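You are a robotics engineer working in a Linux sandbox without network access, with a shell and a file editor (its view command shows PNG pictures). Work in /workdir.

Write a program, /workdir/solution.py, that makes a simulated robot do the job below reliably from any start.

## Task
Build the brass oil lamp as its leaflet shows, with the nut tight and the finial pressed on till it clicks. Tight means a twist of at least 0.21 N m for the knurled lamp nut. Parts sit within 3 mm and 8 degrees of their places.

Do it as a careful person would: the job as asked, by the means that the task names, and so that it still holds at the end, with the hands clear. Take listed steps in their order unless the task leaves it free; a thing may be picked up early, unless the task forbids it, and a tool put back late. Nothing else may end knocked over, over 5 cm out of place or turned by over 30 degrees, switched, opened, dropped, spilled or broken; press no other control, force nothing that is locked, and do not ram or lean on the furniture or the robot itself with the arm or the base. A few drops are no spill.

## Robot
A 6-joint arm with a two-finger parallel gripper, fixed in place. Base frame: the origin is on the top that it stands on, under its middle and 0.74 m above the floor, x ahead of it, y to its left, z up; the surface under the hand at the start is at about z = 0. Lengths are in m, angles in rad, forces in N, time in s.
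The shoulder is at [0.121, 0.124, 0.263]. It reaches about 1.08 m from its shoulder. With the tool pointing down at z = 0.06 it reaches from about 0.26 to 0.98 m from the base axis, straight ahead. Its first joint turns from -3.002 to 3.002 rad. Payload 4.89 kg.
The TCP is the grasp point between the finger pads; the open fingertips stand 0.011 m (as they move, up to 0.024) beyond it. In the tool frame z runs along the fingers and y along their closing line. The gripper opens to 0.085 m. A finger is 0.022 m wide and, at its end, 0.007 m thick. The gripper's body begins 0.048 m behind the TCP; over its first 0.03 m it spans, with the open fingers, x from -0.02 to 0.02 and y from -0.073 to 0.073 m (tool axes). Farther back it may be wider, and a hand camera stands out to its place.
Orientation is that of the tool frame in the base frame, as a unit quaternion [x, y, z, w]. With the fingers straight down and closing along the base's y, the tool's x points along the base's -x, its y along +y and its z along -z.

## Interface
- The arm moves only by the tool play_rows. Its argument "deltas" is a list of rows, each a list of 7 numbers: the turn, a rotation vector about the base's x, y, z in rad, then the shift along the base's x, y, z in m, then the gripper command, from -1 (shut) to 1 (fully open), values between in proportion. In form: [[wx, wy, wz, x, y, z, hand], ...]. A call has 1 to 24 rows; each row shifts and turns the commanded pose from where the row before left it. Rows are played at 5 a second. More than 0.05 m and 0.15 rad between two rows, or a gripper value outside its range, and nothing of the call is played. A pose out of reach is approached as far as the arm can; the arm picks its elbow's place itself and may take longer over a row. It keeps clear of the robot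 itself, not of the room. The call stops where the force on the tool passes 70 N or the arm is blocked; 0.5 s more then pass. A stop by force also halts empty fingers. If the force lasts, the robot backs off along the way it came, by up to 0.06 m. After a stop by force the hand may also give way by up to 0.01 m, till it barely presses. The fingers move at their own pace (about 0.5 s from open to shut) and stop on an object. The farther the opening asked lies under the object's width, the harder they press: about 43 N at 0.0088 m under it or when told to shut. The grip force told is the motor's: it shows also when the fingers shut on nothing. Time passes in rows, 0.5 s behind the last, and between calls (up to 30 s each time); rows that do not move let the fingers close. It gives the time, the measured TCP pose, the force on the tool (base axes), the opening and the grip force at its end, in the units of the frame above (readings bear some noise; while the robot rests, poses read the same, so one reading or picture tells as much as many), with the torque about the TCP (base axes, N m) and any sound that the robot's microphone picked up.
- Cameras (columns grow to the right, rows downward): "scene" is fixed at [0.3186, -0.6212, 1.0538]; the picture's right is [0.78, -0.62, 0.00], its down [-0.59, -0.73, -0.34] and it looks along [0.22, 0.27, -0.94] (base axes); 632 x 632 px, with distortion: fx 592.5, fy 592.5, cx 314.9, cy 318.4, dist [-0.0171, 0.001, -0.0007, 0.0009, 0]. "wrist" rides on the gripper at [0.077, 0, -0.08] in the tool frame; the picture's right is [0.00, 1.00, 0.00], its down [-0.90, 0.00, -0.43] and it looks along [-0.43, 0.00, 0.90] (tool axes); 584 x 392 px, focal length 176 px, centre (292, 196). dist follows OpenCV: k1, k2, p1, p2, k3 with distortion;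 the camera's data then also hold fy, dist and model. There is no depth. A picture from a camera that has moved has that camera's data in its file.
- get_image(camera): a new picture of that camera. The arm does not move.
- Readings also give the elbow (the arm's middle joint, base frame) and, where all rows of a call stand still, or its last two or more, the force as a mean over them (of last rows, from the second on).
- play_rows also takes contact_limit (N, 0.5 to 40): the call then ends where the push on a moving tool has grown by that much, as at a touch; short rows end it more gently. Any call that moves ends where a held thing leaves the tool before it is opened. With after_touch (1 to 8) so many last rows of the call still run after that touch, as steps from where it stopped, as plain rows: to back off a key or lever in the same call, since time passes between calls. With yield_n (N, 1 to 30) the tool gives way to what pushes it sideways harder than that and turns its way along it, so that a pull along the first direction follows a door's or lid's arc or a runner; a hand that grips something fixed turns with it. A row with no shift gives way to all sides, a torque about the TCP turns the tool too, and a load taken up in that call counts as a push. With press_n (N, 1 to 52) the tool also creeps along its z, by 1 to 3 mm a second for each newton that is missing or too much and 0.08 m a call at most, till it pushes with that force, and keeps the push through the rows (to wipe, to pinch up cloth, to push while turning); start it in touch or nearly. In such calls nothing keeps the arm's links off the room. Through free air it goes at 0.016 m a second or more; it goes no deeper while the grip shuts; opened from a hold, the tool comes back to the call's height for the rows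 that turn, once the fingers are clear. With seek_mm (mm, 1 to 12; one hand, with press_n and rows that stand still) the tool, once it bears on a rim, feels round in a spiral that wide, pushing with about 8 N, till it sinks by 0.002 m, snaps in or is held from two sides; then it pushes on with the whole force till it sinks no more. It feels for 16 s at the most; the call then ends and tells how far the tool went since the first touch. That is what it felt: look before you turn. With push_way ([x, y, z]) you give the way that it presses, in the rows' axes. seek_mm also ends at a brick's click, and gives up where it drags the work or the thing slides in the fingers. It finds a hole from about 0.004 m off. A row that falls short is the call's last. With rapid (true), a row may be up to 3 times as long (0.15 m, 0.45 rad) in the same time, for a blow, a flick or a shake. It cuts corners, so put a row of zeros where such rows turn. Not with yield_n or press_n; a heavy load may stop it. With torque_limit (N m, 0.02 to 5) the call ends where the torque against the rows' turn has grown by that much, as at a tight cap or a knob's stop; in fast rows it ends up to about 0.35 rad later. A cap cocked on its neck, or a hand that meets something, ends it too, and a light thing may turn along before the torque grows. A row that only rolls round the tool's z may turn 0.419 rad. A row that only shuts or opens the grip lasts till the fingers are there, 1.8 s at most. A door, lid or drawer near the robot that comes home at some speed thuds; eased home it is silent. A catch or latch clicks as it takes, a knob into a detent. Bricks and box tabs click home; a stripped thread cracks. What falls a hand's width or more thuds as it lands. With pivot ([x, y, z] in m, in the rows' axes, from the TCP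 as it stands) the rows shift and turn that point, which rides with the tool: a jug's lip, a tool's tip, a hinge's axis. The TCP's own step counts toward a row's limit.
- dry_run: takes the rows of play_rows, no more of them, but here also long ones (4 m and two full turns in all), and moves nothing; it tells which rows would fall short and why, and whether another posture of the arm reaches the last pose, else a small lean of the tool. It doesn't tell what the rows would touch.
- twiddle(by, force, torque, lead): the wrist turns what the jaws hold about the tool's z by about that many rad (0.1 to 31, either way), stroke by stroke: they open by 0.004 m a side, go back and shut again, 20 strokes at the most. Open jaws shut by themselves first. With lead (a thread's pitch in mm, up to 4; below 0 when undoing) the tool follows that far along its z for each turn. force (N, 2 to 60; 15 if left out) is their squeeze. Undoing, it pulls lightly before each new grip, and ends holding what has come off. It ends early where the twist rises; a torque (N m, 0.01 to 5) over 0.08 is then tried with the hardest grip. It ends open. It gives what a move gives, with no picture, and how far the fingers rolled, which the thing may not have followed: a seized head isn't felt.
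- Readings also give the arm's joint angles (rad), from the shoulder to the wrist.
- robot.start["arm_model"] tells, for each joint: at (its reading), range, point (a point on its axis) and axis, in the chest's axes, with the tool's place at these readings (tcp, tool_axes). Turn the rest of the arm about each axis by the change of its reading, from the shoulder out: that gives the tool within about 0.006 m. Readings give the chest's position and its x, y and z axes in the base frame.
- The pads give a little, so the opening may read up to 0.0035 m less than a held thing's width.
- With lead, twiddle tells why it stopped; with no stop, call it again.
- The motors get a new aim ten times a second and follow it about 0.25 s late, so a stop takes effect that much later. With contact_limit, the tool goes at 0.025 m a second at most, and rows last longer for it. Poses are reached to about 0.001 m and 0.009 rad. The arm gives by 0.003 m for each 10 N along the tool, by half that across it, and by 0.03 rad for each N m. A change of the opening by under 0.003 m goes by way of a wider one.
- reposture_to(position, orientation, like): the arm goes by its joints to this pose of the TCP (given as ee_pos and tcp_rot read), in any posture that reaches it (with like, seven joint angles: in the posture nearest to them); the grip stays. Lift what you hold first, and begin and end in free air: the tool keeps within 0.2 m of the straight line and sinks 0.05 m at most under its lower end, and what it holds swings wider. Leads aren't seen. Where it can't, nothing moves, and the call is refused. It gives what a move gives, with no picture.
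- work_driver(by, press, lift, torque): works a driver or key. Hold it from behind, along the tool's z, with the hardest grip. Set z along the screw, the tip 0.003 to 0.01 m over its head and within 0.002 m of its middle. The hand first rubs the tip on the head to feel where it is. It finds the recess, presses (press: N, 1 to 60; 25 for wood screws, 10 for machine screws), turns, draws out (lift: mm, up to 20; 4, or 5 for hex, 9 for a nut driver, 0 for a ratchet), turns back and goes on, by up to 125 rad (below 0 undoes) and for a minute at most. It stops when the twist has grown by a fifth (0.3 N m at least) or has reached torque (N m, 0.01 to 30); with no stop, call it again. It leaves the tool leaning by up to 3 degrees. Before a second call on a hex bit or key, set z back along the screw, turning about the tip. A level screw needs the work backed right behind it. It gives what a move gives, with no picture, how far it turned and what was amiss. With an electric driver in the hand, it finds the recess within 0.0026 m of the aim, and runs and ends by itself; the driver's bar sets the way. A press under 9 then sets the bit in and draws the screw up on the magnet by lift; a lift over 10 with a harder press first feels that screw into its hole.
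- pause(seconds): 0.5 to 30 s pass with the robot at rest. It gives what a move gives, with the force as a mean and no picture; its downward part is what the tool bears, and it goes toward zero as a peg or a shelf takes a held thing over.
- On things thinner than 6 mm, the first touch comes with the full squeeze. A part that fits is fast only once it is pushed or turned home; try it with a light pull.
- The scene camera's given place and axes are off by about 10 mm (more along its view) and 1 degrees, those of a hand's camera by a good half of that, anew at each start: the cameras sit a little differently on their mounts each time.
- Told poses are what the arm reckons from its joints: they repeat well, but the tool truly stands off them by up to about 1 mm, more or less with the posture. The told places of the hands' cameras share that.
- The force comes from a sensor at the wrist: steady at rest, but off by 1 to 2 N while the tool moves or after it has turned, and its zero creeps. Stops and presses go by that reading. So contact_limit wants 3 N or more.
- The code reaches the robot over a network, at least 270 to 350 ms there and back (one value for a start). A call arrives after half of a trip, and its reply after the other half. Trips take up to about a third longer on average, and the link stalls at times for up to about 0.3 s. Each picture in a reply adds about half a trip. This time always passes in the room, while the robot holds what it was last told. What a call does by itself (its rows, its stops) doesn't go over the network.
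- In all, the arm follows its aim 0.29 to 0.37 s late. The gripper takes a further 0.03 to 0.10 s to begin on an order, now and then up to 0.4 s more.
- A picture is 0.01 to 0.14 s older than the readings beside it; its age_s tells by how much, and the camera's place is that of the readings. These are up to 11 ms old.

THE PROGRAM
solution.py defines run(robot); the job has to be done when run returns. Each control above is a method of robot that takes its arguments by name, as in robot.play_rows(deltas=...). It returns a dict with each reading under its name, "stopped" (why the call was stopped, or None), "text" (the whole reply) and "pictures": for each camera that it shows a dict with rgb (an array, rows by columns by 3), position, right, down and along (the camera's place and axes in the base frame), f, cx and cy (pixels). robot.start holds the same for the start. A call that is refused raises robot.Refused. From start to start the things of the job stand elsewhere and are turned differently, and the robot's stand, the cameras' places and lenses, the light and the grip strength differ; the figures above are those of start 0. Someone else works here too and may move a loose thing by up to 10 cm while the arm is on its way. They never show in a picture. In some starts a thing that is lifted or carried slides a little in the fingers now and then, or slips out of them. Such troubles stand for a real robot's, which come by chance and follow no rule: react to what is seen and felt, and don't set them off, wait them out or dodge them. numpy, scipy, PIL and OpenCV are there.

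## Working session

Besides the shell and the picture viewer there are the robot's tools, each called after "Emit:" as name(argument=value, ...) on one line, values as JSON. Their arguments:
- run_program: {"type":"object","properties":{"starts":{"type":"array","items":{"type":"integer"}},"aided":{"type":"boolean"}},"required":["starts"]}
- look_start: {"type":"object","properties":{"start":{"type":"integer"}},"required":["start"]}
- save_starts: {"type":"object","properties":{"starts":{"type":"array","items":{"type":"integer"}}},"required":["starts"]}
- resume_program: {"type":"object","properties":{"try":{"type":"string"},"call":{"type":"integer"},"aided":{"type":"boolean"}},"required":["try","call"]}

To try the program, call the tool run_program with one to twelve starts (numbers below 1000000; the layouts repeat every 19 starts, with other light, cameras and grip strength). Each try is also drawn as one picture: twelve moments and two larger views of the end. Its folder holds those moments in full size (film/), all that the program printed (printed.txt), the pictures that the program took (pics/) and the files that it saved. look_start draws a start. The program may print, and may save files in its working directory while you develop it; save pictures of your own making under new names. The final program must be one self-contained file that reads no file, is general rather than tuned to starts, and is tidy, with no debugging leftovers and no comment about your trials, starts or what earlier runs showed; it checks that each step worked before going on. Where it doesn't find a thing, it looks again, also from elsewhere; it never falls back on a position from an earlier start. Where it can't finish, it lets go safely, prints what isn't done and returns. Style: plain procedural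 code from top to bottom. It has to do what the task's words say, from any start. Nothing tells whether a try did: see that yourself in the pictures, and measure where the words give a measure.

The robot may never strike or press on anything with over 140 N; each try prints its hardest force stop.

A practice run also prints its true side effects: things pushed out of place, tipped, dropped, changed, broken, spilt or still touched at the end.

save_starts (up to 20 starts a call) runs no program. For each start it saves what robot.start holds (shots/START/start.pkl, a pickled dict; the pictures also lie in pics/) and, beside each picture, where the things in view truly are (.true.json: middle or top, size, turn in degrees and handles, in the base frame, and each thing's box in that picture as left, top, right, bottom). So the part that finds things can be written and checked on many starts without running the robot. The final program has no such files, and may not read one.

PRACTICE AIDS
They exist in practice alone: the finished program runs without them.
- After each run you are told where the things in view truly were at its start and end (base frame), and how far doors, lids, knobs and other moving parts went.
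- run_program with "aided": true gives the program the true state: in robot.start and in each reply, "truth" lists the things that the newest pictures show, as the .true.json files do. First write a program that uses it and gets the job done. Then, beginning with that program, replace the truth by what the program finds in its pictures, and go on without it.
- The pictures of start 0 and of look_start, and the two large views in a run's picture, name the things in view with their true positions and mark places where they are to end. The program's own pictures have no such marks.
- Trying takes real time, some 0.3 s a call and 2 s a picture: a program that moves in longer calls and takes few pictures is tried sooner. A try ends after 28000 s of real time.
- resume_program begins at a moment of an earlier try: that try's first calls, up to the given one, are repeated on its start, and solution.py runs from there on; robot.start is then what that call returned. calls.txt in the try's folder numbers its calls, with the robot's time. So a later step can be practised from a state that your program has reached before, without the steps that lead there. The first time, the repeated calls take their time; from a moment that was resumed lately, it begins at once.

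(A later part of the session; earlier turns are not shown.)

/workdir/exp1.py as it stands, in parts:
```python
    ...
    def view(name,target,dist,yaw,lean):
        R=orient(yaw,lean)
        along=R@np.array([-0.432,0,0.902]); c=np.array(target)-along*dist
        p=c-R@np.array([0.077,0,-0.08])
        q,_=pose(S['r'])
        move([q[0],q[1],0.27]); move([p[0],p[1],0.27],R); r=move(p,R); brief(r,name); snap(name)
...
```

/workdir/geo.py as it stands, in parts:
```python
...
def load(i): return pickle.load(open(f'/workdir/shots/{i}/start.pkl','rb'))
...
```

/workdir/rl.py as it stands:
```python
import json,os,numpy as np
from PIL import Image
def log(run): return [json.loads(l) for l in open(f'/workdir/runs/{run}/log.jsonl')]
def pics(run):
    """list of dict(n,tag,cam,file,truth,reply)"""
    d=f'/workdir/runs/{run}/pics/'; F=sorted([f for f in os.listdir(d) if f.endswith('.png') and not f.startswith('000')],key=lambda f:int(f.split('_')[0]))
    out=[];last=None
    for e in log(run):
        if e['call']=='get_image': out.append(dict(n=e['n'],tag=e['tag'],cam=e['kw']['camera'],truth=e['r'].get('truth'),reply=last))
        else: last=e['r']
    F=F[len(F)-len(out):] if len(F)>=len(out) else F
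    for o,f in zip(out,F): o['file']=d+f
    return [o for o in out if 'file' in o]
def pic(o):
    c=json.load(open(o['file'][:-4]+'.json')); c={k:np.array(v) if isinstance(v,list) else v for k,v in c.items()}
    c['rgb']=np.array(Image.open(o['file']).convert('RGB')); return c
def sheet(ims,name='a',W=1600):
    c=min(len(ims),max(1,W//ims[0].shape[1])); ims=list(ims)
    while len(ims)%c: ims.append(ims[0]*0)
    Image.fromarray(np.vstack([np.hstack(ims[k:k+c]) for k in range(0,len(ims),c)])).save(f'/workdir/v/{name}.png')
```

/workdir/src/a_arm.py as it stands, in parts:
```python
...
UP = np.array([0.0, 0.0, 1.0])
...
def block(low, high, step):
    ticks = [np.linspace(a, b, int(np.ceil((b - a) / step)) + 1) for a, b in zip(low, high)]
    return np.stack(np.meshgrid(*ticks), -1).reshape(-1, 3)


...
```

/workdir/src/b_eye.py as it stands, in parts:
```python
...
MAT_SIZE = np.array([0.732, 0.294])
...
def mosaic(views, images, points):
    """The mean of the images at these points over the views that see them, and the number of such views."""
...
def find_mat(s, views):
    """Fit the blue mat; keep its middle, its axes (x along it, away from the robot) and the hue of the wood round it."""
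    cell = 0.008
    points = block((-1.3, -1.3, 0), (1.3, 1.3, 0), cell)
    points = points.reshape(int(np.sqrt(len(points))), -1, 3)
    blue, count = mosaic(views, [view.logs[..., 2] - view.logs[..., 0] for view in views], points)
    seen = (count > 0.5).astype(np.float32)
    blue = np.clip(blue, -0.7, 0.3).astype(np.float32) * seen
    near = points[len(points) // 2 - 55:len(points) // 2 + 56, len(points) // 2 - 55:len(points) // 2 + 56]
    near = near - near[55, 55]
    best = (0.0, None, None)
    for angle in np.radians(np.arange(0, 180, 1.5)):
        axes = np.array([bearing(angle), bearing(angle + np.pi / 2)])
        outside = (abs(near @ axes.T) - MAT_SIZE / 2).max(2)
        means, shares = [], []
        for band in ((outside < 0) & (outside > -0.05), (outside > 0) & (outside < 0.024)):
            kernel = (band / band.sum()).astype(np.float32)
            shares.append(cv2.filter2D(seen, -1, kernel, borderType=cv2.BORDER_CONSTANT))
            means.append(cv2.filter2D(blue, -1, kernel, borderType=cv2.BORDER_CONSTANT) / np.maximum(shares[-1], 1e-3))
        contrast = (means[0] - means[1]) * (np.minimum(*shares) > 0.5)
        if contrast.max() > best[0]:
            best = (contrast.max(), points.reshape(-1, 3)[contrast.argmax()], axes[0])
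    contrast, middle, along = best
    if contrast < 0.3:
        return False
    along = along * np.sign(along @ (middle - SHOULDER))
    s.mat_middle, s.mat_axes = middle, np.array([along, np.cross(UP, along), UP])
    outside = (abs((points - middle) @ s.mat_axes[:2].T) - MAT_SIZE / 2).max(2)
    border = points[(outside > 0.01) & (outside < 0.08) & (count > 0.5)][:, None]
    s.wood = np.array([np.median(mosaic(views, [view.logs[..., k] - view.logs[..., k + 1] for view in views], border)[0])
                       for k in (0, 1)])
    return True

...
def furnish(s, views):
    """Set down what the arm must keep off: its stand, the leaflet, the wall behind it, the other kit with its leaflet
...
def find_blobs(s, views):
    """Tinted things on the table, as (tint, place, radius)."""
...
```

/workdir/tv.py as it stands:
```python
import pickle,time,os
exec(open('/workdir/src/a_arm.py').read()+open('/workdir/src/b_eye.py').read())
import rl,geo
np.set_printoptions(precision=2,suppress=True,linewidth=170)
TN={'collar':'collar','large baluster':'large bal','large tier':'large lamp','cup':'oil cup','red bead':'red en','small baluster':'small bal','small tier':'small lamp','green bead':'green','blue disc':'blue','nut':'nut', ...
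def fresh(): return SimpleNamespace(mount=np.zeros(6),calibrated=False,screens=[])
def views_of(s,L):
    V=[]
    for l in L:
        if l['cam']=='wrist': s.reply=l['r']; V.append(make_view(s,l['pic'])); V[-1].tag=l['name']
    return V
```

```bash
cd /workdir && cat exp7.py; echo ------; cat exp10.py; echo -----; cat geo.py mock.py lg.py show.py; python - <<'E'
import pickle
L=pickle.load(open('runs/008_start13/log.pkl','rb'))
for l in L: print(l['name'],l['cam'],l['r']['ee_pos'],l['r']['tcp_rot'],list(l.keys()))
E
```

```text
def things(s,cam='wrist',tag=''):
    s.robot.tag=tag; r=s.robot.get_image(camera=cam); s.robot.tag=''; return r['truth']
TN={'collar':'collar','large baluster':'large bal','large tier':'large lamp','cup':'oil cup','red bead':'red en','small baluster':'small bal','small tier':'small lamp','green bead':'green','blue disc':'blue','nut':'nut','finial':'finial','foot':'foot'}
def true(s,name,near,tag):
    T=[t for t in things(s,'wrist',tag) if TN[name] in t['name'] and np.linalg.norm(np.array(t['centre'][:2])-near[:2])<.025]
    if not T: print('  not in truth',name); return None
    return min(T,key=lambda t:np.linalg.norm(np.array(t['centre'])-near))
def take(s,part,place,top):
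    K=KINDS[part.kind]; t0=time.process_time()
    a=best_holds(s,part,part.place,K.width+.016,[.03,.08]); b=best_holds(s,part,place,K.width+.008,[.02,.05,top-place[2]+.035])
    k=np.argmax([min(x[0],y[0],.005)+.1*min(x[0],y[0],.02)-.002*l for x,y,l in zip(a,b,LEANS)])
    print('==',part.kind,'lean',np.degrees(LEANS[k]).round(),'gaps',round(a[k][0],4),round(b[k][0],4),'yaws',np.degrees([a[k][1][3],b[k][1][3]]),'cpu',round(time.process_time()-t0,1))
    g=a[k][1]; travel(s,raised(g,.08),K.width+.016)
    t=true(s,part.kind,part.place,'hover '+part.kind)
    if t and np.linalg.norm(np.array(t['centre'][:2])-part.place[:2])>.0006: print('  moved',t['centre'],part.place); part.place=np.r_[t['centre'][:2],0]
    g=holding_stances(part.kind,part.place,g[3:4],g[4])[0]
    settle(s,raised(g,.035)); things(s,tag='near '+part.kind)
    shift(s,g[:3]-tool_pose(s)[0],contact_limit=6); things(s,tag='before '+part.kind); set_fingers(s,K.width+.003); set_fingers(s,0); brief(s,'shut')
    t=true(s,part.kind,part.place,'shut '+part.kind)
    if t: print('  shifted',np.array(t['centre'][:2])-part.place[:2]); part.place=np.r_[t['centre'][:2],0]
    p,R=tool_pose(s); inhand=R.T@(part.place-p); inhand[1]=0
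    shift(s,.08*UP); s.held=part
    ring=block((0,0,0),(2*np.pi,0,K.height),.3); s.load=inhand+(K.radius*bearing(ring[:,0])+ring[:,2:]*UP)@R
    y=b[k][1]; R=attitude(y[3],y[4]); y=np.r_[place-R@inhand,y[3:]]
    travel(s,raised(y,top-place[2]+.03)); things(s,tag='above '+part.kind)
    n=s.robot.n; settle(s,raised(y,top-place[2]+.003)); print('  settle',s.robot.n-n,((present_stance(s)-y)*1000).round(1)[:2])
    play(s,[np.zeros(6)]*3); brief(s,'over'); t=true(s,part.kind,place+.1*UP,'over '+part.kind); print('  ',t and (t['centre'],t['tilt']),place)
    if t and np.linalg.norm(t['centre'][:2]-place[:2])>.0012:
        y=np.r_[present_stance(s)[:2]+place[:2]-t['centre'][:2],y[2:]]; settle(s,raised(y,top-place[2]+.003)); t=true(s,part.kind,place+.1*UP,'over2 '+part.kind); print('  fix',t['centre'])
    return y
def lower(s,part,y,drop=0):
    for k in range(3):
        z=tool_pose(s)[0][2]; ok=shift(s,(y[2]-.003+drop-z)*UP,step=.01,contact_limit=4+k); play(s,[np.zeros(6)]*3); brief(s,'down'); left=tool_pose(s)[0][2]-y[2]; print('   left',round(left*1000,1),((present_stance(s)-y)*1000).round(1)[:2])
        if ok or left<.002+drop: return True
        t=true(s,part.kind,y[:3],'stuck'); print('   ',t and (t['centre'],t['tilt']))
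    return False
def release(s,part,place,top):
    things(s,tag='seated '+part.kind)
    set_fingers(s,KINDS[part.kind].width+.008); brief(s,'open'); s.held=s.load=None; part.place=place
    shift(s,max(top-place[2]+.02,.05)*UP); t=true(s,part.kind,place,'after '+part.kind); print('  ',t and (t['centre'],t['tilt'],t['yaw'])); save(s); return t
def setup(robot):
    s=SimpleNamespace(robot=Proxy(robot),reply=robot.start,command=.085,held=None,load=None,random=np.random.default_rng(0))
    P=dict(zip(['green bead','blue disc','nut','collar','red bead','small baluster','large baluster','finial','large tier','small tier','foot'],[(.3668,-.2462),(.5426,-.1633),(.6596,-.0879),(.591,-.046),(.729,-.162),(.792,-.222),(.85,-.374),(.929,-.446),(.435,-.095),(.517,.095),(.617,-.26)]))
    cups=[(.757,-.676),(.882,-.507),(.751,-.45),(.633,-.578),(.808,-.295),(.746,-.367),(.613,-.413),(.637,-.141),(.489,-.37),(.528,-.519)]
    s.parts=[SimpleNamespace(kind=k,place=np.r_[p,0]) for k,p in list(P.items())+[('cup',c) for c in cups]]
    s.rod=np.array([.6166,-.26,0]); s.posts=[(*s.rod[:2],ROD_RADIUS,ROD_TOP)]
    ax=np.array([[.707,-.707,0],[.707,.707,0],[0,0,1]]);o=np.array([.46,.16,0])
    s.solids=[solid(np.eye(3),np.zeros(3),(-.12,-.23,0),(.165,.14,.105)),solid(Rotation.from_rotvec([.524,0,0]).as_matrix()@ax,o+.02*ax[1],(.13,0,-.1),(.6,.2,.31)),solid(ax,o,(-1,-.4,0),(-.02,.3,.06)),solid(ax,o,(-2,.22,0),(2,1,2)),solid(ax,o,(.3,-2,0),(2,-.64,2))]
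    return s
def run(robot):
    s=setup(robot); z=.026
    get=lambda n:[p for p in s.parts if p.kind==n and p.place[2]==0][0]
    for name in ['collar','large baluster','large tier','red bead','small baluster','small tier','green bead','blue disc']:
        part=get(name); place=s.rod+z*UP
        y=take(s,part,place,ROD_TOP) if name!='green bead' else take(s,part,place+.014*UP,ROD_TOP)
        if not lower(s,part,y): save(s); return
        t=release(s,part,place,ROD_TOP)
        if name in PINS:
            n,r=PINS[name]; ang=np.radians(t['yaw']+180/n)+np.arange(n)*2*np.pi/n
            az=np.arctan2(s.rod[1],s.rod[0]-.06)
            for dy in (0,1.5):
                yaw=az+np.pi+dy; travel(s,np.r_[s.rod-.06*bearing(yaw)+.24*UP,yaw,0]); t=true(s,name,place,'tier '+name)
            for k in np.argsort(np.cos(ang-az)):
                a=np.radians(t['yaw']+180/n)+k*2*np.pi/n
                cup=get('cup'); pl=s.rod+r*bearing(a)+(z+PLATE)*UP
                y=take(s,cup,pl,z+PIN_TOP)
                if not lower(s,cup,y): save(s); return
                release(s,cup,pl,z+PIN_TOP)
                t=true(s,name,place,'tier2') or t; print('   tier',t['centre'],t['yaw'],t['tilt'])
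        z+=KINDS[name].height
------
def things(s,cam='wrist',tag=''):
    s.robot.tag=tag; r=s.robot.get_image(camera=cam); s.robot.tag=''; return r['truth']
TN={'collar':'collar','large baluster':'large bal','large tier':'large lamp','cup':'oil cup','red bead':'red en','small baluster':'small bal','small tier':'small lamp','green bead':'green','blue disc':'blue','nut':'nut','finial':'finial','foot':'foot'}
def true(s,name,near,tag):
    T=[t for t in things(s,'wrist',tag) if TN[name] in t['name'] and np.linalg.norm(np.array(t['centre'][:2])-near[:2])<.025]
    if not T: print('  not in truth',name); return None
    return min(T,key=lambda t:np.linalg.norm(np.array(t['centre'])-near))
def take(s,part,place,top):
    K=KINDS[part.kind]; t0=time.process_time()
    a=best_holds(s,part,part.place,K.width+.016,[.03,.08]); b=best_holds(s,part,place,K.width+.008,[.02,.05,top-place[2]+.035])
    k=np.argmax([min(x[0],y[0],.005)+.1*min(x[0],y[0],.02)-.002*l for x,y,l in zip(a,b,LEANS)])
    print('==',part.kind,'lean',np.degrees(LEANS[k]).round(),'gaps',round(a[k][0],4),round(b[k][0],4),'yaws',np.degrees([a[k][1][3],b[k][1][3]]),'cpu',round(time.process_time()-t0,1))
    g=a[k][1]; travel(s,raised(g,.08),K.width+.016)
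    t=true(s,part.kind,part.place,'hover '+part.kind)
    if t and np.linalg.norm(np.array(t['centre'][:2])-part.place[:2])>.0006: print('  moved',t['centre'],part.place); part.place=np.r_[t['centre'][:2],0]
    g=holding_stances(part.kind,part.place,g[3:4],g[4])[0]
    settle(s,raised(g,.035)); things(s,tag='near '+part.kind)
    shift(s,g[:3]-tool_pose(s)[0],contact_limit=6); things(s,tag='before '+part.kind); set_fingers(s,K.width+.003); set_fingers(s,0); brief(s,'shut')
    t=true(s,part.kind,part.place,'shut '+part.kind)
    if t: print('  shifted',np.array(t['centre'][:2])-part.place[:2]); part.place=np.r_[t['centre'][:2],0]
    p,R=tool_pose(s); inhand=R.T@(part.place-p); inhand[1]=0
    shift(s,.08*UP); s.held=part
    ring=block((0,0,0),(2*np.pi,0,K.height),.3); s.load=inhand+(K.radius*bearing(ring[:,0])+ring[:,2:]*UP)@R
    y=b[k][1]; R=attitude(y[3],y[4]); y=np.r_[place-R@inhand,y[3:]]
    travel(s,raised(y,top-place[2]+.03)); things(s,tag='above '+part.kind)
    n=s.robot.n; settle(s,raised(y,top-place[2]+.003)); print('  settle',s.robot.n-n,((present_stance(s)-y)*1000).round(1)[:2])
    play(s,[np.zeros(6)]*3); brief(s,'over'); t=true(s,part.kind,place+.1*UP,'over '+part.kind); print('  ',t and (t['centre'],t['tilt']),place)
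    if t and t['centre'][2]>top and .004>np.linalg.norm(t['centre'][:2]-place[:2])>.0012:
        y=np.r_[present_stance(s)[:2]+place[:2]-t['centre'][:2],y[2:]]; settle(s,raised(y,top-place[2]+.003)); t=true(s,part.kind,place+.1*UP,'over2 '+part.kind); print('  fix',t['centre'])
    return y
def lower(s,part,y,drop=0):
    for k in range(3):
        z=tool_pose(s)[0][2]; ok=shift(s,(y[2]-.003+drop-z)*UP,step=.01,contact_limit=4+k); play(s,[np.zeros(6)]*3); brief(s,'down'); left=tool_pose(s)[0][2]-y[2]; print('   left',round(left*1000,1),((present_stance(s)-y)*1000).round(1)[:2])
        if ok or left<.002+drop: return True
        t=true(s,part.kind,y[:3],'stuck'); print('   ',t and (t['centre'],t['tilt']))
    return False
def release(s,part,place,top):
    things(s,tag='seated '+part.kind)
    set_fingers(s,KINDS[part.kind].width+.008); brief(s,'open'); s.held=s.load=None; part.place=place
    shift(s,max(top-place[2]+.02,.05)*UP); t=true(s,part.kind,place,'after '+part.kind); print('  ',t and (t['centre'],t['tilt'],t['yaw'])); save(s); return t
def setup(robot):
    s=SimpleNamespace(robot=Proxy(robot),reply=robot.start,command=.085,held=None,load=None,random=np.random.default_rng(0))
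    P=dict(zip(['green bead','blue disc','nut','collar','red bead','small baluster','large baluster','finial','large tier','small tier','foot'],[(.3668,-.2462),(.5426,-.1633),(.6596,-.0879),(.591,-.046),(.729,-.162),(.792,-.222),(.85,-.374),(.929,-.446),(.435,-.095),(.517,.095),(.617,-.26)]))
    cups=[(.757,-.676),(.882,-.507),(.751,-.45),(.633,-.578),(.808,-.295),(.746,-.367),(.613,-.413),(.637,-.141),(.489,-.37),(.528,-.519)]
    s.parts=[SimpleNamespace(kind=k,place=np.r_[p,0]) for k,p in list(P.items())+[('cup',c) for c in cups]]
    s.rod=np.array([.6166,-.26,0]); s.posts=[(*s.rod[:2],ROD_RADIUS,ROD_TOP)]
    ax=np.array([[.707,-.707,0],[.707,.707,0],[0,0,1]]);o=np.array([.46,.16,0])
    s.solids=[solid(np.eye(3),np.zeros(3),(-.12,-.23,0),(.165,.14,.105)),solid(Rotation.from_rotvec([.524,0,0]).as_matrix()@ax,o+.02*ax[1],(.13,0,-.1),(.6,.2,.31)),solid(ax,o,(-1,-.4,0),(-.02,.3,.06)),solid(ax,o,(-2,.22,0),(2,1,2)),solid(ax,o,(.3,-2,0),(2,-.64,2))]
    return s

def extra(s): return [l for l in s.reply['text'].split('\n') if l.split(':')[0] not in('time','ee_pos','tcp_rot','wrist_force','grip_width','finger_force','joint angles','elbow','chest position','chest axes',"joints allow a turn about the tool's z of",'mean force')]
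def run(robot):
    global LEANS
    s=SimpleNamespace(**pickle.load(open('/workdir/runs/012_start0/state382.pkl','rb'))); s.robot=Proxy(robot); s.reply=robot.start
    play(s,[np.zeros(6)])
    get=lambda n:[p for p in s.parts if p.kind==n and p.place[2]==0][0]
    cup=get('cup'); pl=s.rod+.0388*bearing(np.radians(-15.))+.133*UP
    y=take(s,cup,pl,.142); lower(s,cup,y); release(s,cup,pl,.142)
    for name,z,drop in (('green bead',.145,.014),('blue disc',.162,0)):
        part=get(name); place=s.rod+z*UP
        y=take(s,part,place+drop*UP,ROD_TOP)
        if not lower(s,part,y): return
        release(s,part,place,ROD_TOP)
    part=get('nut'); L=LEANS; LEANS=LEANS[:1]; best_holds.__defaults__=(LEANS,)
    y=take(s,part,s.rod+.19*UP,ROD_TOP); LEANS=L; best_holds.__defaults__=(L,)
    shift(s,-.02*UP,step=.005,contact_limit=4); play(s,[np.zeros(6)]*3); brief(s,'nut on'); print('nut bottom',tool_pose(s)[0][2]-y[2]+.19); things(s,tag='nut on'); save(s)
    for k in range(9):
        s.reply=s.robot.twiddle(by=12.6,force=15,lead=1.25,torque=.3); brief(s,'tw'); print(extra(s),'nut bottom',tool_pose(s)[0][2]-y[2]+.19); print(true(s,'nut',s.rod,'tw%d'%k))
        if s.reply['stopped'] or 'twist' in ' '.join(extra(s)).replace('wrist',''): break
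    s.command=s.reply['grip_width']; set_fingers(s,.045); s.held=s.load=None; part.place=s.rod+.176*UP; shift(s,.06*UP); things(s,tag='after nut'); save(s)
    travel(s,np.r_[s.rod+.215*UP+.03*bearing(y[3]),y[3],.75]); things(s,tag='side nut'); shift(s,.05*UP)
    part=get('finial'); y=take(s,part,s.rod+.19*UP,ROD_TOP); save(s)
    for lim in (4,8,14,22,32):
        ok=shift(s,(y[2]-.006-tool_pose(s)[0][2])*UP,step=.002,contact_limit=lim); h=s.reply.get('heard'); play(s,[np.zeros(6)]*3); brief(s,'finial %d %s'%(lim,h)); print('finial bottom',tool_pose(s)[0][2]-y[2]+.19,true(s,'finial',s.rod,'fin%d'%lim))
        if h or s.reply.get('heard') or ok: break
    release(s,part,s.rod+.19*UP,ROD_TOP)
    travel(s,np.r_[s.rod+.235*UP+.04*bearing(y[3]),y[3],.75]); things(s,tag='side end')
-----
import pickle, json, numpy as np, cv2
def load(i): return pickle.load(open(f'/workdir/shots/{i}/start.pkl','rb'))
def truth(i):
    T={}
    for c in ['scene','wrist']:
        for t in json.load(open(f'/workdir/shots/{i}/pics/000_{c}.true.json'))['things']:
            T[(t['name'],tuple(t['centre']))]=t
    return list(T.values())
def project(c,P):
    P=np.asarray(P,float)-c['position']
    z=P@c['along'];x=P@c['right']/z;y=P@c['down']/z
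    if 'dist' in c:
        k1,k2,p1,p2,k3=c['dist'];r=x*x+y*y;g=1+k1*r+k2*r*r+k3*r**3
        x,y=x*g+2*p1*x*y+p2*(r+2*x*x),y*g+p1*(r+2*y*y)+2*p2*x*y
    return np.stack([c['cx']+c['f']*x,c['cy']+c.get('fy',c['f'])*y],-1)
def ray(c,uv):
    uv=np.asarray(uv,float)
    x=(uv[...,0]-c['cx'])/c['f'];y=(uv[...,1]-c['cy'])/c.get('fy',c['f'])
    if 'dist' in c:
        q=cv2.undistortPoints(np.stack([x,y],-1).reshape(-1,1,2),np.eye(3),np.array(c['dist'])).reshape(uv.shape);x,y=q[...,0],q[...,1]
    return c['along']+x[...,None]*c['right']+y[...,None]*c['down']
def hit(c,uv,z):
    d=ray(c,uv); return c['position']+d*((z-c['position'][2])/d[...,2])[...,None]
import numpy as np,sys,runpy,os
from geo import load,truth
from scipy.spatial.transform import Rotation as Rot
class Mock:
    Refused=KeyError
    def __init__(s,i):
        s.start=load(i);s.start['truth']=truth(i);s.p=np.array(s.start['ee_pos']);s.R=Rot.from_quat(s.start['tcp_rot']);s.t=0
    def play_rows(s,deltas,**k):
        assert 1<=len(deltas)<=24
        for d in deltas:
            assert np.linalg.norm(d[:3])<=.15 and np.linalg.norm(d[3:6])<=.05,d
            s.p=s.p+d[3:6];s.R=Rot.from_rotvec(d[:3])*s.R;s.t+=.2
        s.t+=.9
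        return dict(s.start,time=round(s.t,1),ee_pos=s.p.round(4).tolist(),tcp_rot=list(s.R.as_quat()),grip_width=max(.03,(d[6]+1)/2*.085),stopped=None,**{'mean force':[0,0,0]})
    def get_image(s,camera): return dict(s.start,truth=[t for t in s.start['truth'] if 'tier' in t['name']])
os.makedirs('/tmp/mock',exist_ok=True);os.chdir('/tmp/mock')
runpy.run_path('/workdir/solution.py')['run'](Mock(0))
print('ok')
import json,sys
a,b=int(sys.argv[2]),int(sys.argv[3]); key=sys.argv[4] if len(sys.argv)>4 else None
for l in open(f'/workdir/runs/{sys.argv[1]}/log.jsonl'):
    d=json.loads(l); r=d['r']
    if not a<=d['n']<=b: continue
    if d['call']=='get_image': print(d['n'],'pic',d['tag'],[(t['centre'],t['tilt']) for t in r.get('truth',[]) if key and key in t['name']][:3])
    else:
        kw=dict(d['kw']); dl=kw.pop('deltas',None)
        print(d['n'],r['time'],[round(x*1000,1) for x in dl[3:6]]+[dl[7]] if dl else d['call'],kw or '','p',[round(x*1000,1) for x in r['ee_pos']],'F',r.get('mean force',r['wrist_force']),'w',round(r['grip_width']*1000,1),(r['stopped'] or '')[:60],r.get('heard',''))
import sys,cv2
from rl import *
x0,y0,x1,y1,k=map(float,sys.argv[2].split(','));x0,y0,x1,y1=map(int,(x0,y0,x1,y1))
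ims=[]
for o in pics(sys.argv[1]):
    if o['cam']=='wrist' and any((a.isdigit() and int(a)==o['n']) or (not a.isdigit() and o['tag'].startswith(a)) or (a[0].isdigit() and '-' in a and int(a.split('-')[0])<=o['n']<=int(a.split('-')[1])) for a in sys.argv[3:]):
        im=cv2.resize(pic(o)['rgb'][y0:y1,x0:x1],None,fx=k,fy=k,interpolation=cv2.INTER_CUBIC);cv2.putText(im,f"{o['n']} {o['tag']}",(3,14),0,.45,(255,255,0));ims.append(im)
sheet(ims)
h0 wrist [0.5425, -0.1298, 0.4003] [0.132, 0.991, 0.003, 0.0] ['name', 'cam', 'pic', 'r', 'truth']
s0 wrist [0.4883, -0.1373, 0.3297] [0.155, 0.988, -0.004, -0.001] ['name', 'cam', 'pic', 'r', 'truth']
s1 wrist [0.5858, -0.3302, 0.2898] [0.276, 0.961, 0.003, -0.002] ['name', 'cam', 'pic', 'r', 'truth']
s2 wrist [0.7673, -0.4138, 0.2899] [0.263, 0.965, 0.0, 0.002] ['name', 'cam', 'pic', 'r', 'truth']
s3 wrist [0.7582, -0.3908, 0.2898] [0.861, 0.508, -0.002, -0.001] ['name', 'cam', 'pic', 'r', 'truth']
s4 wrist [0.517, -0.146, 0.31] [0.807, 0.59, -0.001, -0.001] ['name', 'cam', 'pic', 'r', 'truth']
s5 wrist [0.4532, -0.2199, 0.2897] [-0.385, 0.923, -0.002, 0.0] ['name', 'cam', 'pic', 'r', 'truth']
s6 wrist [0.6661, -0.5219, 0.2703] [-0.289, 0.952, 0.031, 0.094] ['name', 'cam', 'pic', 'r', 'truth']
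scene scene [0.6661, -0.5219, 0.2703] [-0.289, 0.952, 0.031, 0.094] ['name', 'cam', 'pic', 'r', 'truth']
```

View /workdir/start0/pics/000_scene.png

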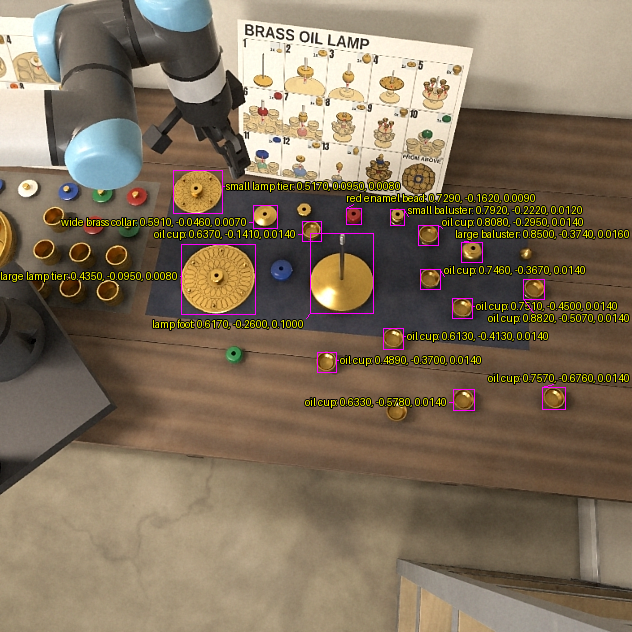

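```bash
cd /workdir && python - <<'E'
from tv import *
ims=[]
for st in (1,6,9,11,13):
    L=pickle.load(open(f'runs/008_start{st}/log.pkl','rb'))
    ims.append(L[0]['pic']['rgb'])
ims.append(L[1]['pic']['rgb'])
rl.sheet(ims,W=1800)
E
```

```text
(no output)
```

View /workdir/v/a.png

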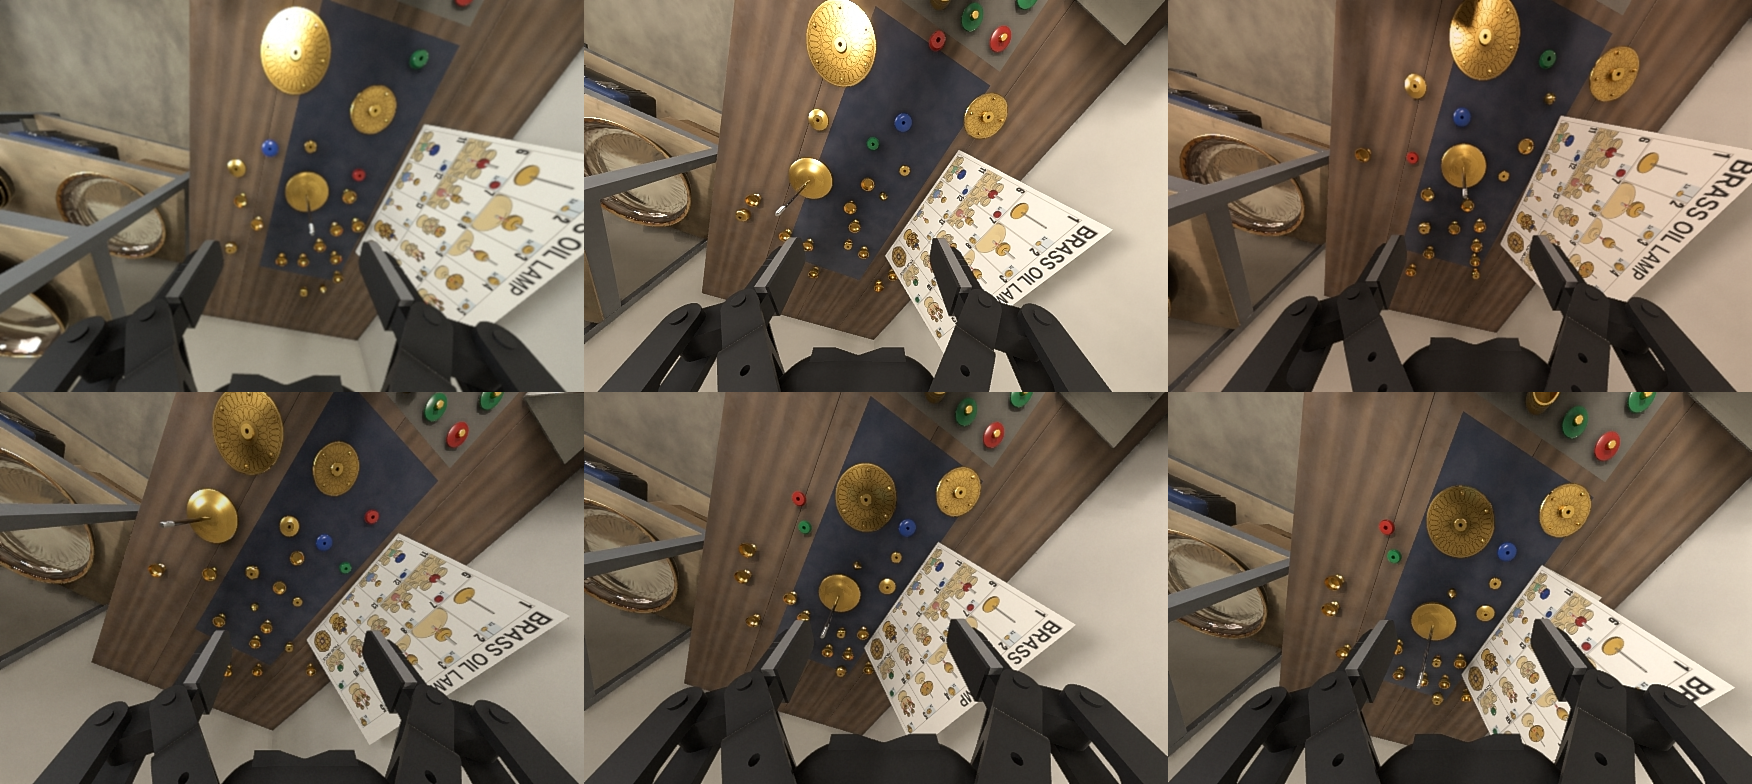

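```bash
cd /workdir && cat > tv1.py <<'E'
from tv import *
ims=[]
for st in (1,6,9,11,13):
    L=pickle.load(open(f'runs/008_start{st}/log.pkl','rb'));s=fresh();V=views_of(s,L);t0=time.time()
    ok=find_mat(s,V[:1]);print(st,ok,*((s.mat_middle,s.mat_axes[0],s.wood) if ok else ()),end=' ');find_mat(s,V);print(s.mat_middle,s.mat_axes[0],s.wood,round(time.time()-t0,1))
    t0=time.time();furnish(s,V);o=s.screens[0];print('  leaflet',round(time.time()-t0,1))
    B=find_blobs(s,V)
    xs,ys=np.arange(-.7,.72,.0018),np.arange(-.45,.42,.0018);P=s.mat_middle+xs[None,:,None]*s.mat_axes[0]+ys[::-1,None,None]*s.mat_axes[1]
    im=np.stack([mosaic(V,[np.ascontiguousarray(v.rgb[...,k]) for v in V],P+.012*UP)[0] for k in range(3)],-1).astype(np.uint8)
    px=lambda p:(int(((p-s.mat_middle)@s.mat_axes[0]+.7)/.0018),int((.42-(p-s.mat_middle)@s.mat_axes[1])/.0018))
    for t,p,r in B: cv2.circle(im,px(p),int(r/.0018),dict(brass=(255,255,0),red=(255,0,255),green=(0,255,0),blue=(0,255,255))[t])
    cv2.rectangle(im,px(s.mat_middle+MAT_SIZE/2@s.mat_axes[:2]),px(s.mat_middle-MAT_SIZE/2@s.mat_axes[:2]),(255,255,255))
    for p in o[o[:,2]<0]: cv2.circle(im,px(p),1,(255,0,0))
    ims.append(im)
rl.sheet(ims[:4])
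E
python tv1.py
```

```text
1 True [0.4  0.06 0.  ] [ 0.65 -0.76 -0.  ] [0.17 0.21] [0.4  0.06 0.  ] [ 0.65 -0.76 -0.  ] [0.17 0.21] 5.0
  leaflet 0.9
6 True [ 0.65 -0.23  0.  ] [ 0.73 -0.69 -0.  ] [0.22 0.25] [ 0.65 -0.23  0.  ] [ 0.71 -0.71 -0.  ] [0.22 0.25] 5.6
  leaflet 0.7
9 True [ 0.31 -0.52  0.  ] [-0. -1. -0.] [0.28 0.27] [ 0.31 -0.52  0.  ] [-0. -1. -0.] [0.28 0.27] 7.2
  leaflet 0.9
11 True [0.15 0.58 0.  ] [0.69 0.73 0.  ] [0.2  0.22] [0.16 0.58 0.  ] [0.73 0.69 0.  ] [0.2  0.23] 5.3
  leaflet 0.9
13 False Traceback (most recent call last):
  File "/workdir/tv1.py", line 5, in <module>
    ok=find_mat(s,V[:1]);print(st,ok,*((s.mat_middle,s.mat_axes[0],s.wood) if ok else ()),end=' ');find_mat(s,V);print(s.mat_middle,s.mat_axes[0],s.wood,round(time.time()-t0,1))
                                                                                                                       ^^^^^^^^^^^^
AttributeError: 'types.SimpleNamespace' object has no attribute 'mat_middle'
```

View /workdir/v/a.png

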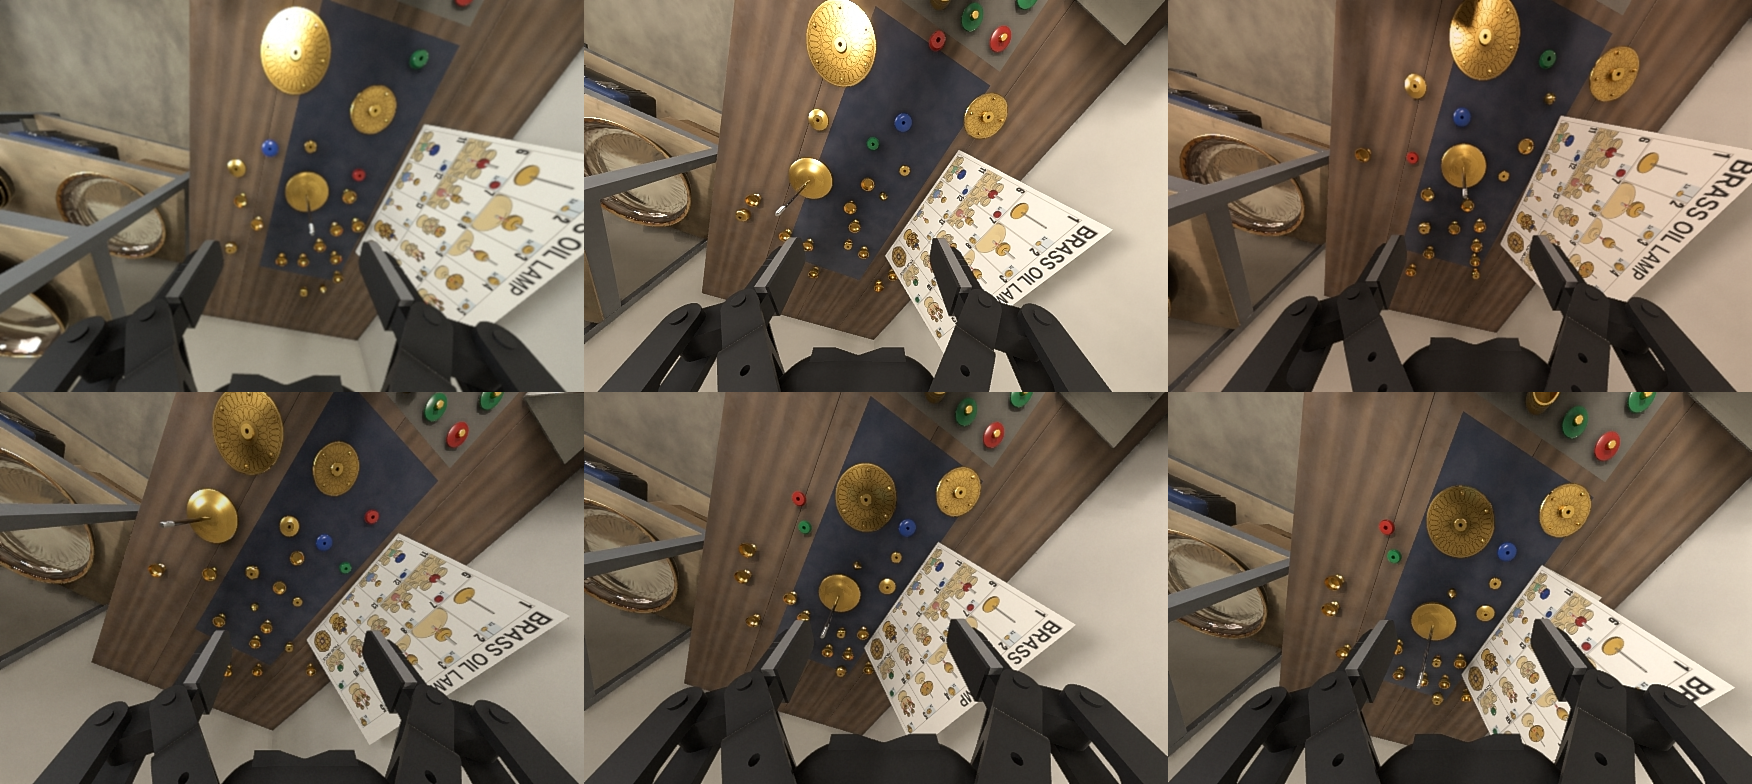

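```bash
cd /workdir && cat > tv2.py <<'E'
from tv import *
ims=[]
for st in (1,13,6):
    L=pickle.load(open(f'runs/008_start{st}/log.pkl','rb'));s=fresh();V=views_of(s,L)
    points = block((-1.3, -1.3, 0), (1.3, 1.3, 0), .008); print(points.shape, np.sqrt(len(points)))
    points = points.reshape(int(np.sqrt(len(points))), -1, 3)
    blue,count=mosaic(V,[view.logs[..., 2] - view.logs[..., 0] for view in V],points)
    im=(np.clip((blue+.7)/1.0,0,1)*255*(count>.5)).astype(np.uint8)
    ims.append(cv2.resize(np.dstack([im]*3),None,fx=1.5,fy=1.5))
rl.sheet(ims)
E
python tv2.py
```

```text
(106276, 3) 326.0
(106276, 3) 326.0
(106276, 3) 326.0
```

View /workdir/v/a.png

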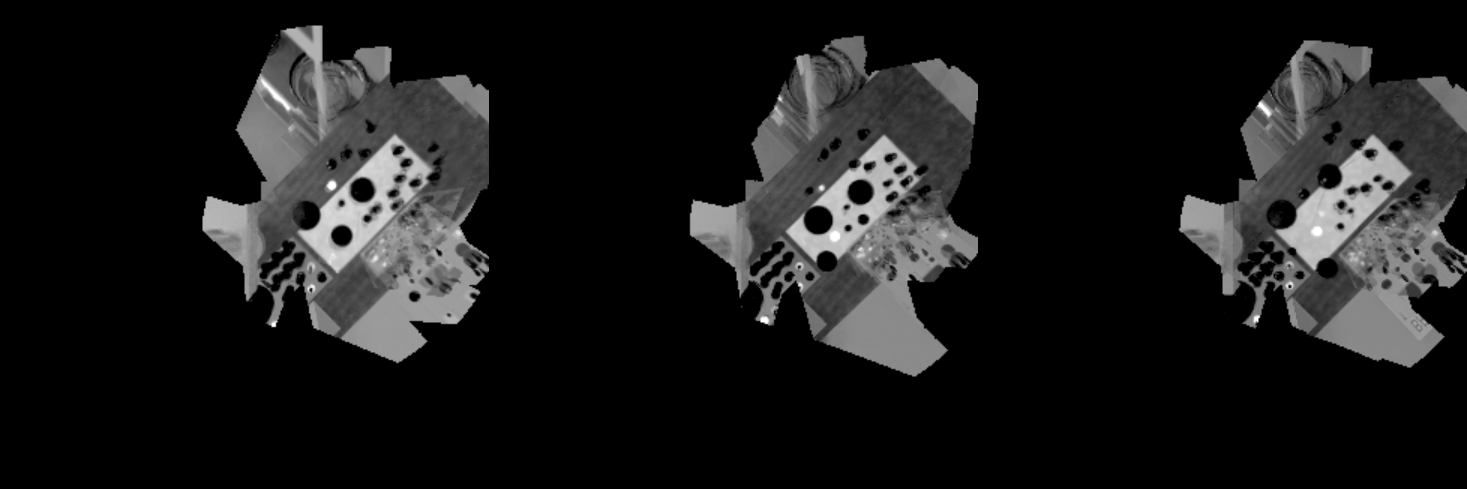

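```bash
cd /workdir && python - <<'E'
import re
t=open('src/b_eye.py').read()
t=t.replace('''    blue, count = mosaic(views, [view.logs[..., 2] - view.logs[..., 0] for view in views], points)
    seen = (count > 0.5).astype(np.float32)
    blue = np.clip(blue, -0.7, 0.3).astype(np.float32) * seen
''','''    plain = [(abs(view.logs @ np.float32([-1, 2, -1])) < 0.25).astype(np.float32) for view in views]
    seen, count = mosaic(views, plain, points)
    blue = mosaic(views, [share * np.clip(view.logs[..., 2] - view.logs[..., 0], -0.6, 0.3)
                          for view, share in zip(views, plain)], points)[0]
''')
t=t.replace("(np.minimum(*shares) > 0.5)","(np.minimum(*shares) > 0.4)")
t=t.replace("    contrast, middle, along = best\n","    contrast, middle, along = best\n    print('contrast', contrast)\n")
open('src/b_eye.py','w').write(t)
E
python tv1.py
```

```text
contrast 0.3284399
1 True [ 0.65 -0.22  0.  ] [ 0.69 -0.73 -0.  ] [0.17 0.22] contrast 0.3198251
[ 0.65 -0.22  0.  ] [ 0.69 -0.73 -0.  ] [0.17 0.22] 5.4
  leaflet 0.8
contrast 0.39304844
6 True [ 0.65 -0.23  0.  ] [ 0.73 -0.69 -0.  ] [0.22 0.25] contrast 0.3905237
[ 0.64 -0.22  0.  ] [ 0.71 -0.71 -0.  ] [0.22 0.25] 5.2
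  leaflet 0.8
contrast 0.3754501
9 True [ 0.31 -0.52  0.  ] [-0. -1. -0.] [0.28 0.27] contrast 0.35283226
[ 0.31 -0.52  0.  ] [-0. -1. -0.] [0.27 0.26] 5.5
  leaflet 1.0
contrast 0.39967406
11 True [0.15 0.58 0.  ] [0.69 0.73 0.  ] [0.2  0.22] contrast 0.38380346
[0.15 0.58 0.  ] [0.73 0.69 0.  ] [0.2  0.23] 7.0
  leaflet 0.9
contrast 0.34504962
13 True [ 0.64 -0.22  0.  ] [ 0.73 -0.69 -0.  ] [0.2  0.22] contrast 0.3426326
[ 0.64 -0.22  0.  ] [ 0.73 -0.69 -0.  ] [0.2  0.23] 6.5
  leaflet 1.1
```

View /workdir/v/a.png

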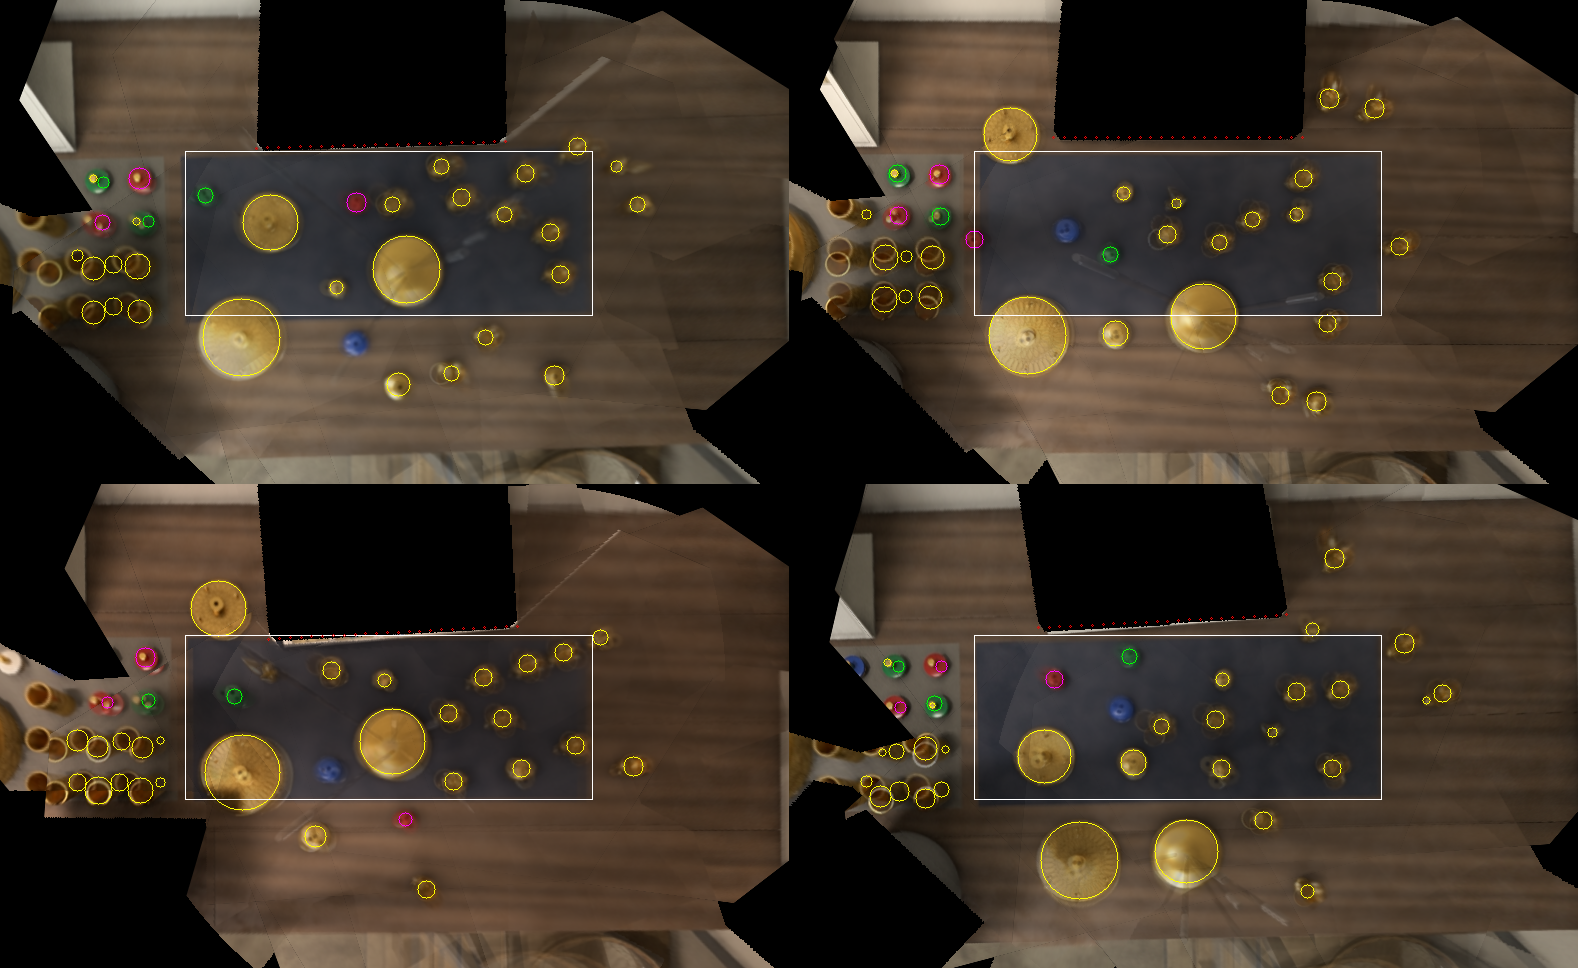

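```bash
cd /workdir
python show.py 012_start0 172,120,412,340,1.3 'above collar' 'above large' 'above red' 'above small' 'before collar' 'before large' 'before red' 'before small' 'tier '; python - <<'E'
import geo
print({tuple(sorted(geo.load(i)['pictures']['wrist'].keys())) for i in range(19)},[geo.load(i)['pictures']['wrist']['f'] for i in range(19)])
E
```

```text
{('age_s', 'along', 'cx', 'cy', 'down', 'f', 'position', 'rgb', 'right')} [175.5, 175.5, 175.5, 175.5, 175.5, 175.5, 175.5, 175.5, 175.5, 175.5, 175.5, 175.5, 175.5, 175.5, 175.5, 175.5, 175.5, 175.5, 175.5]
```

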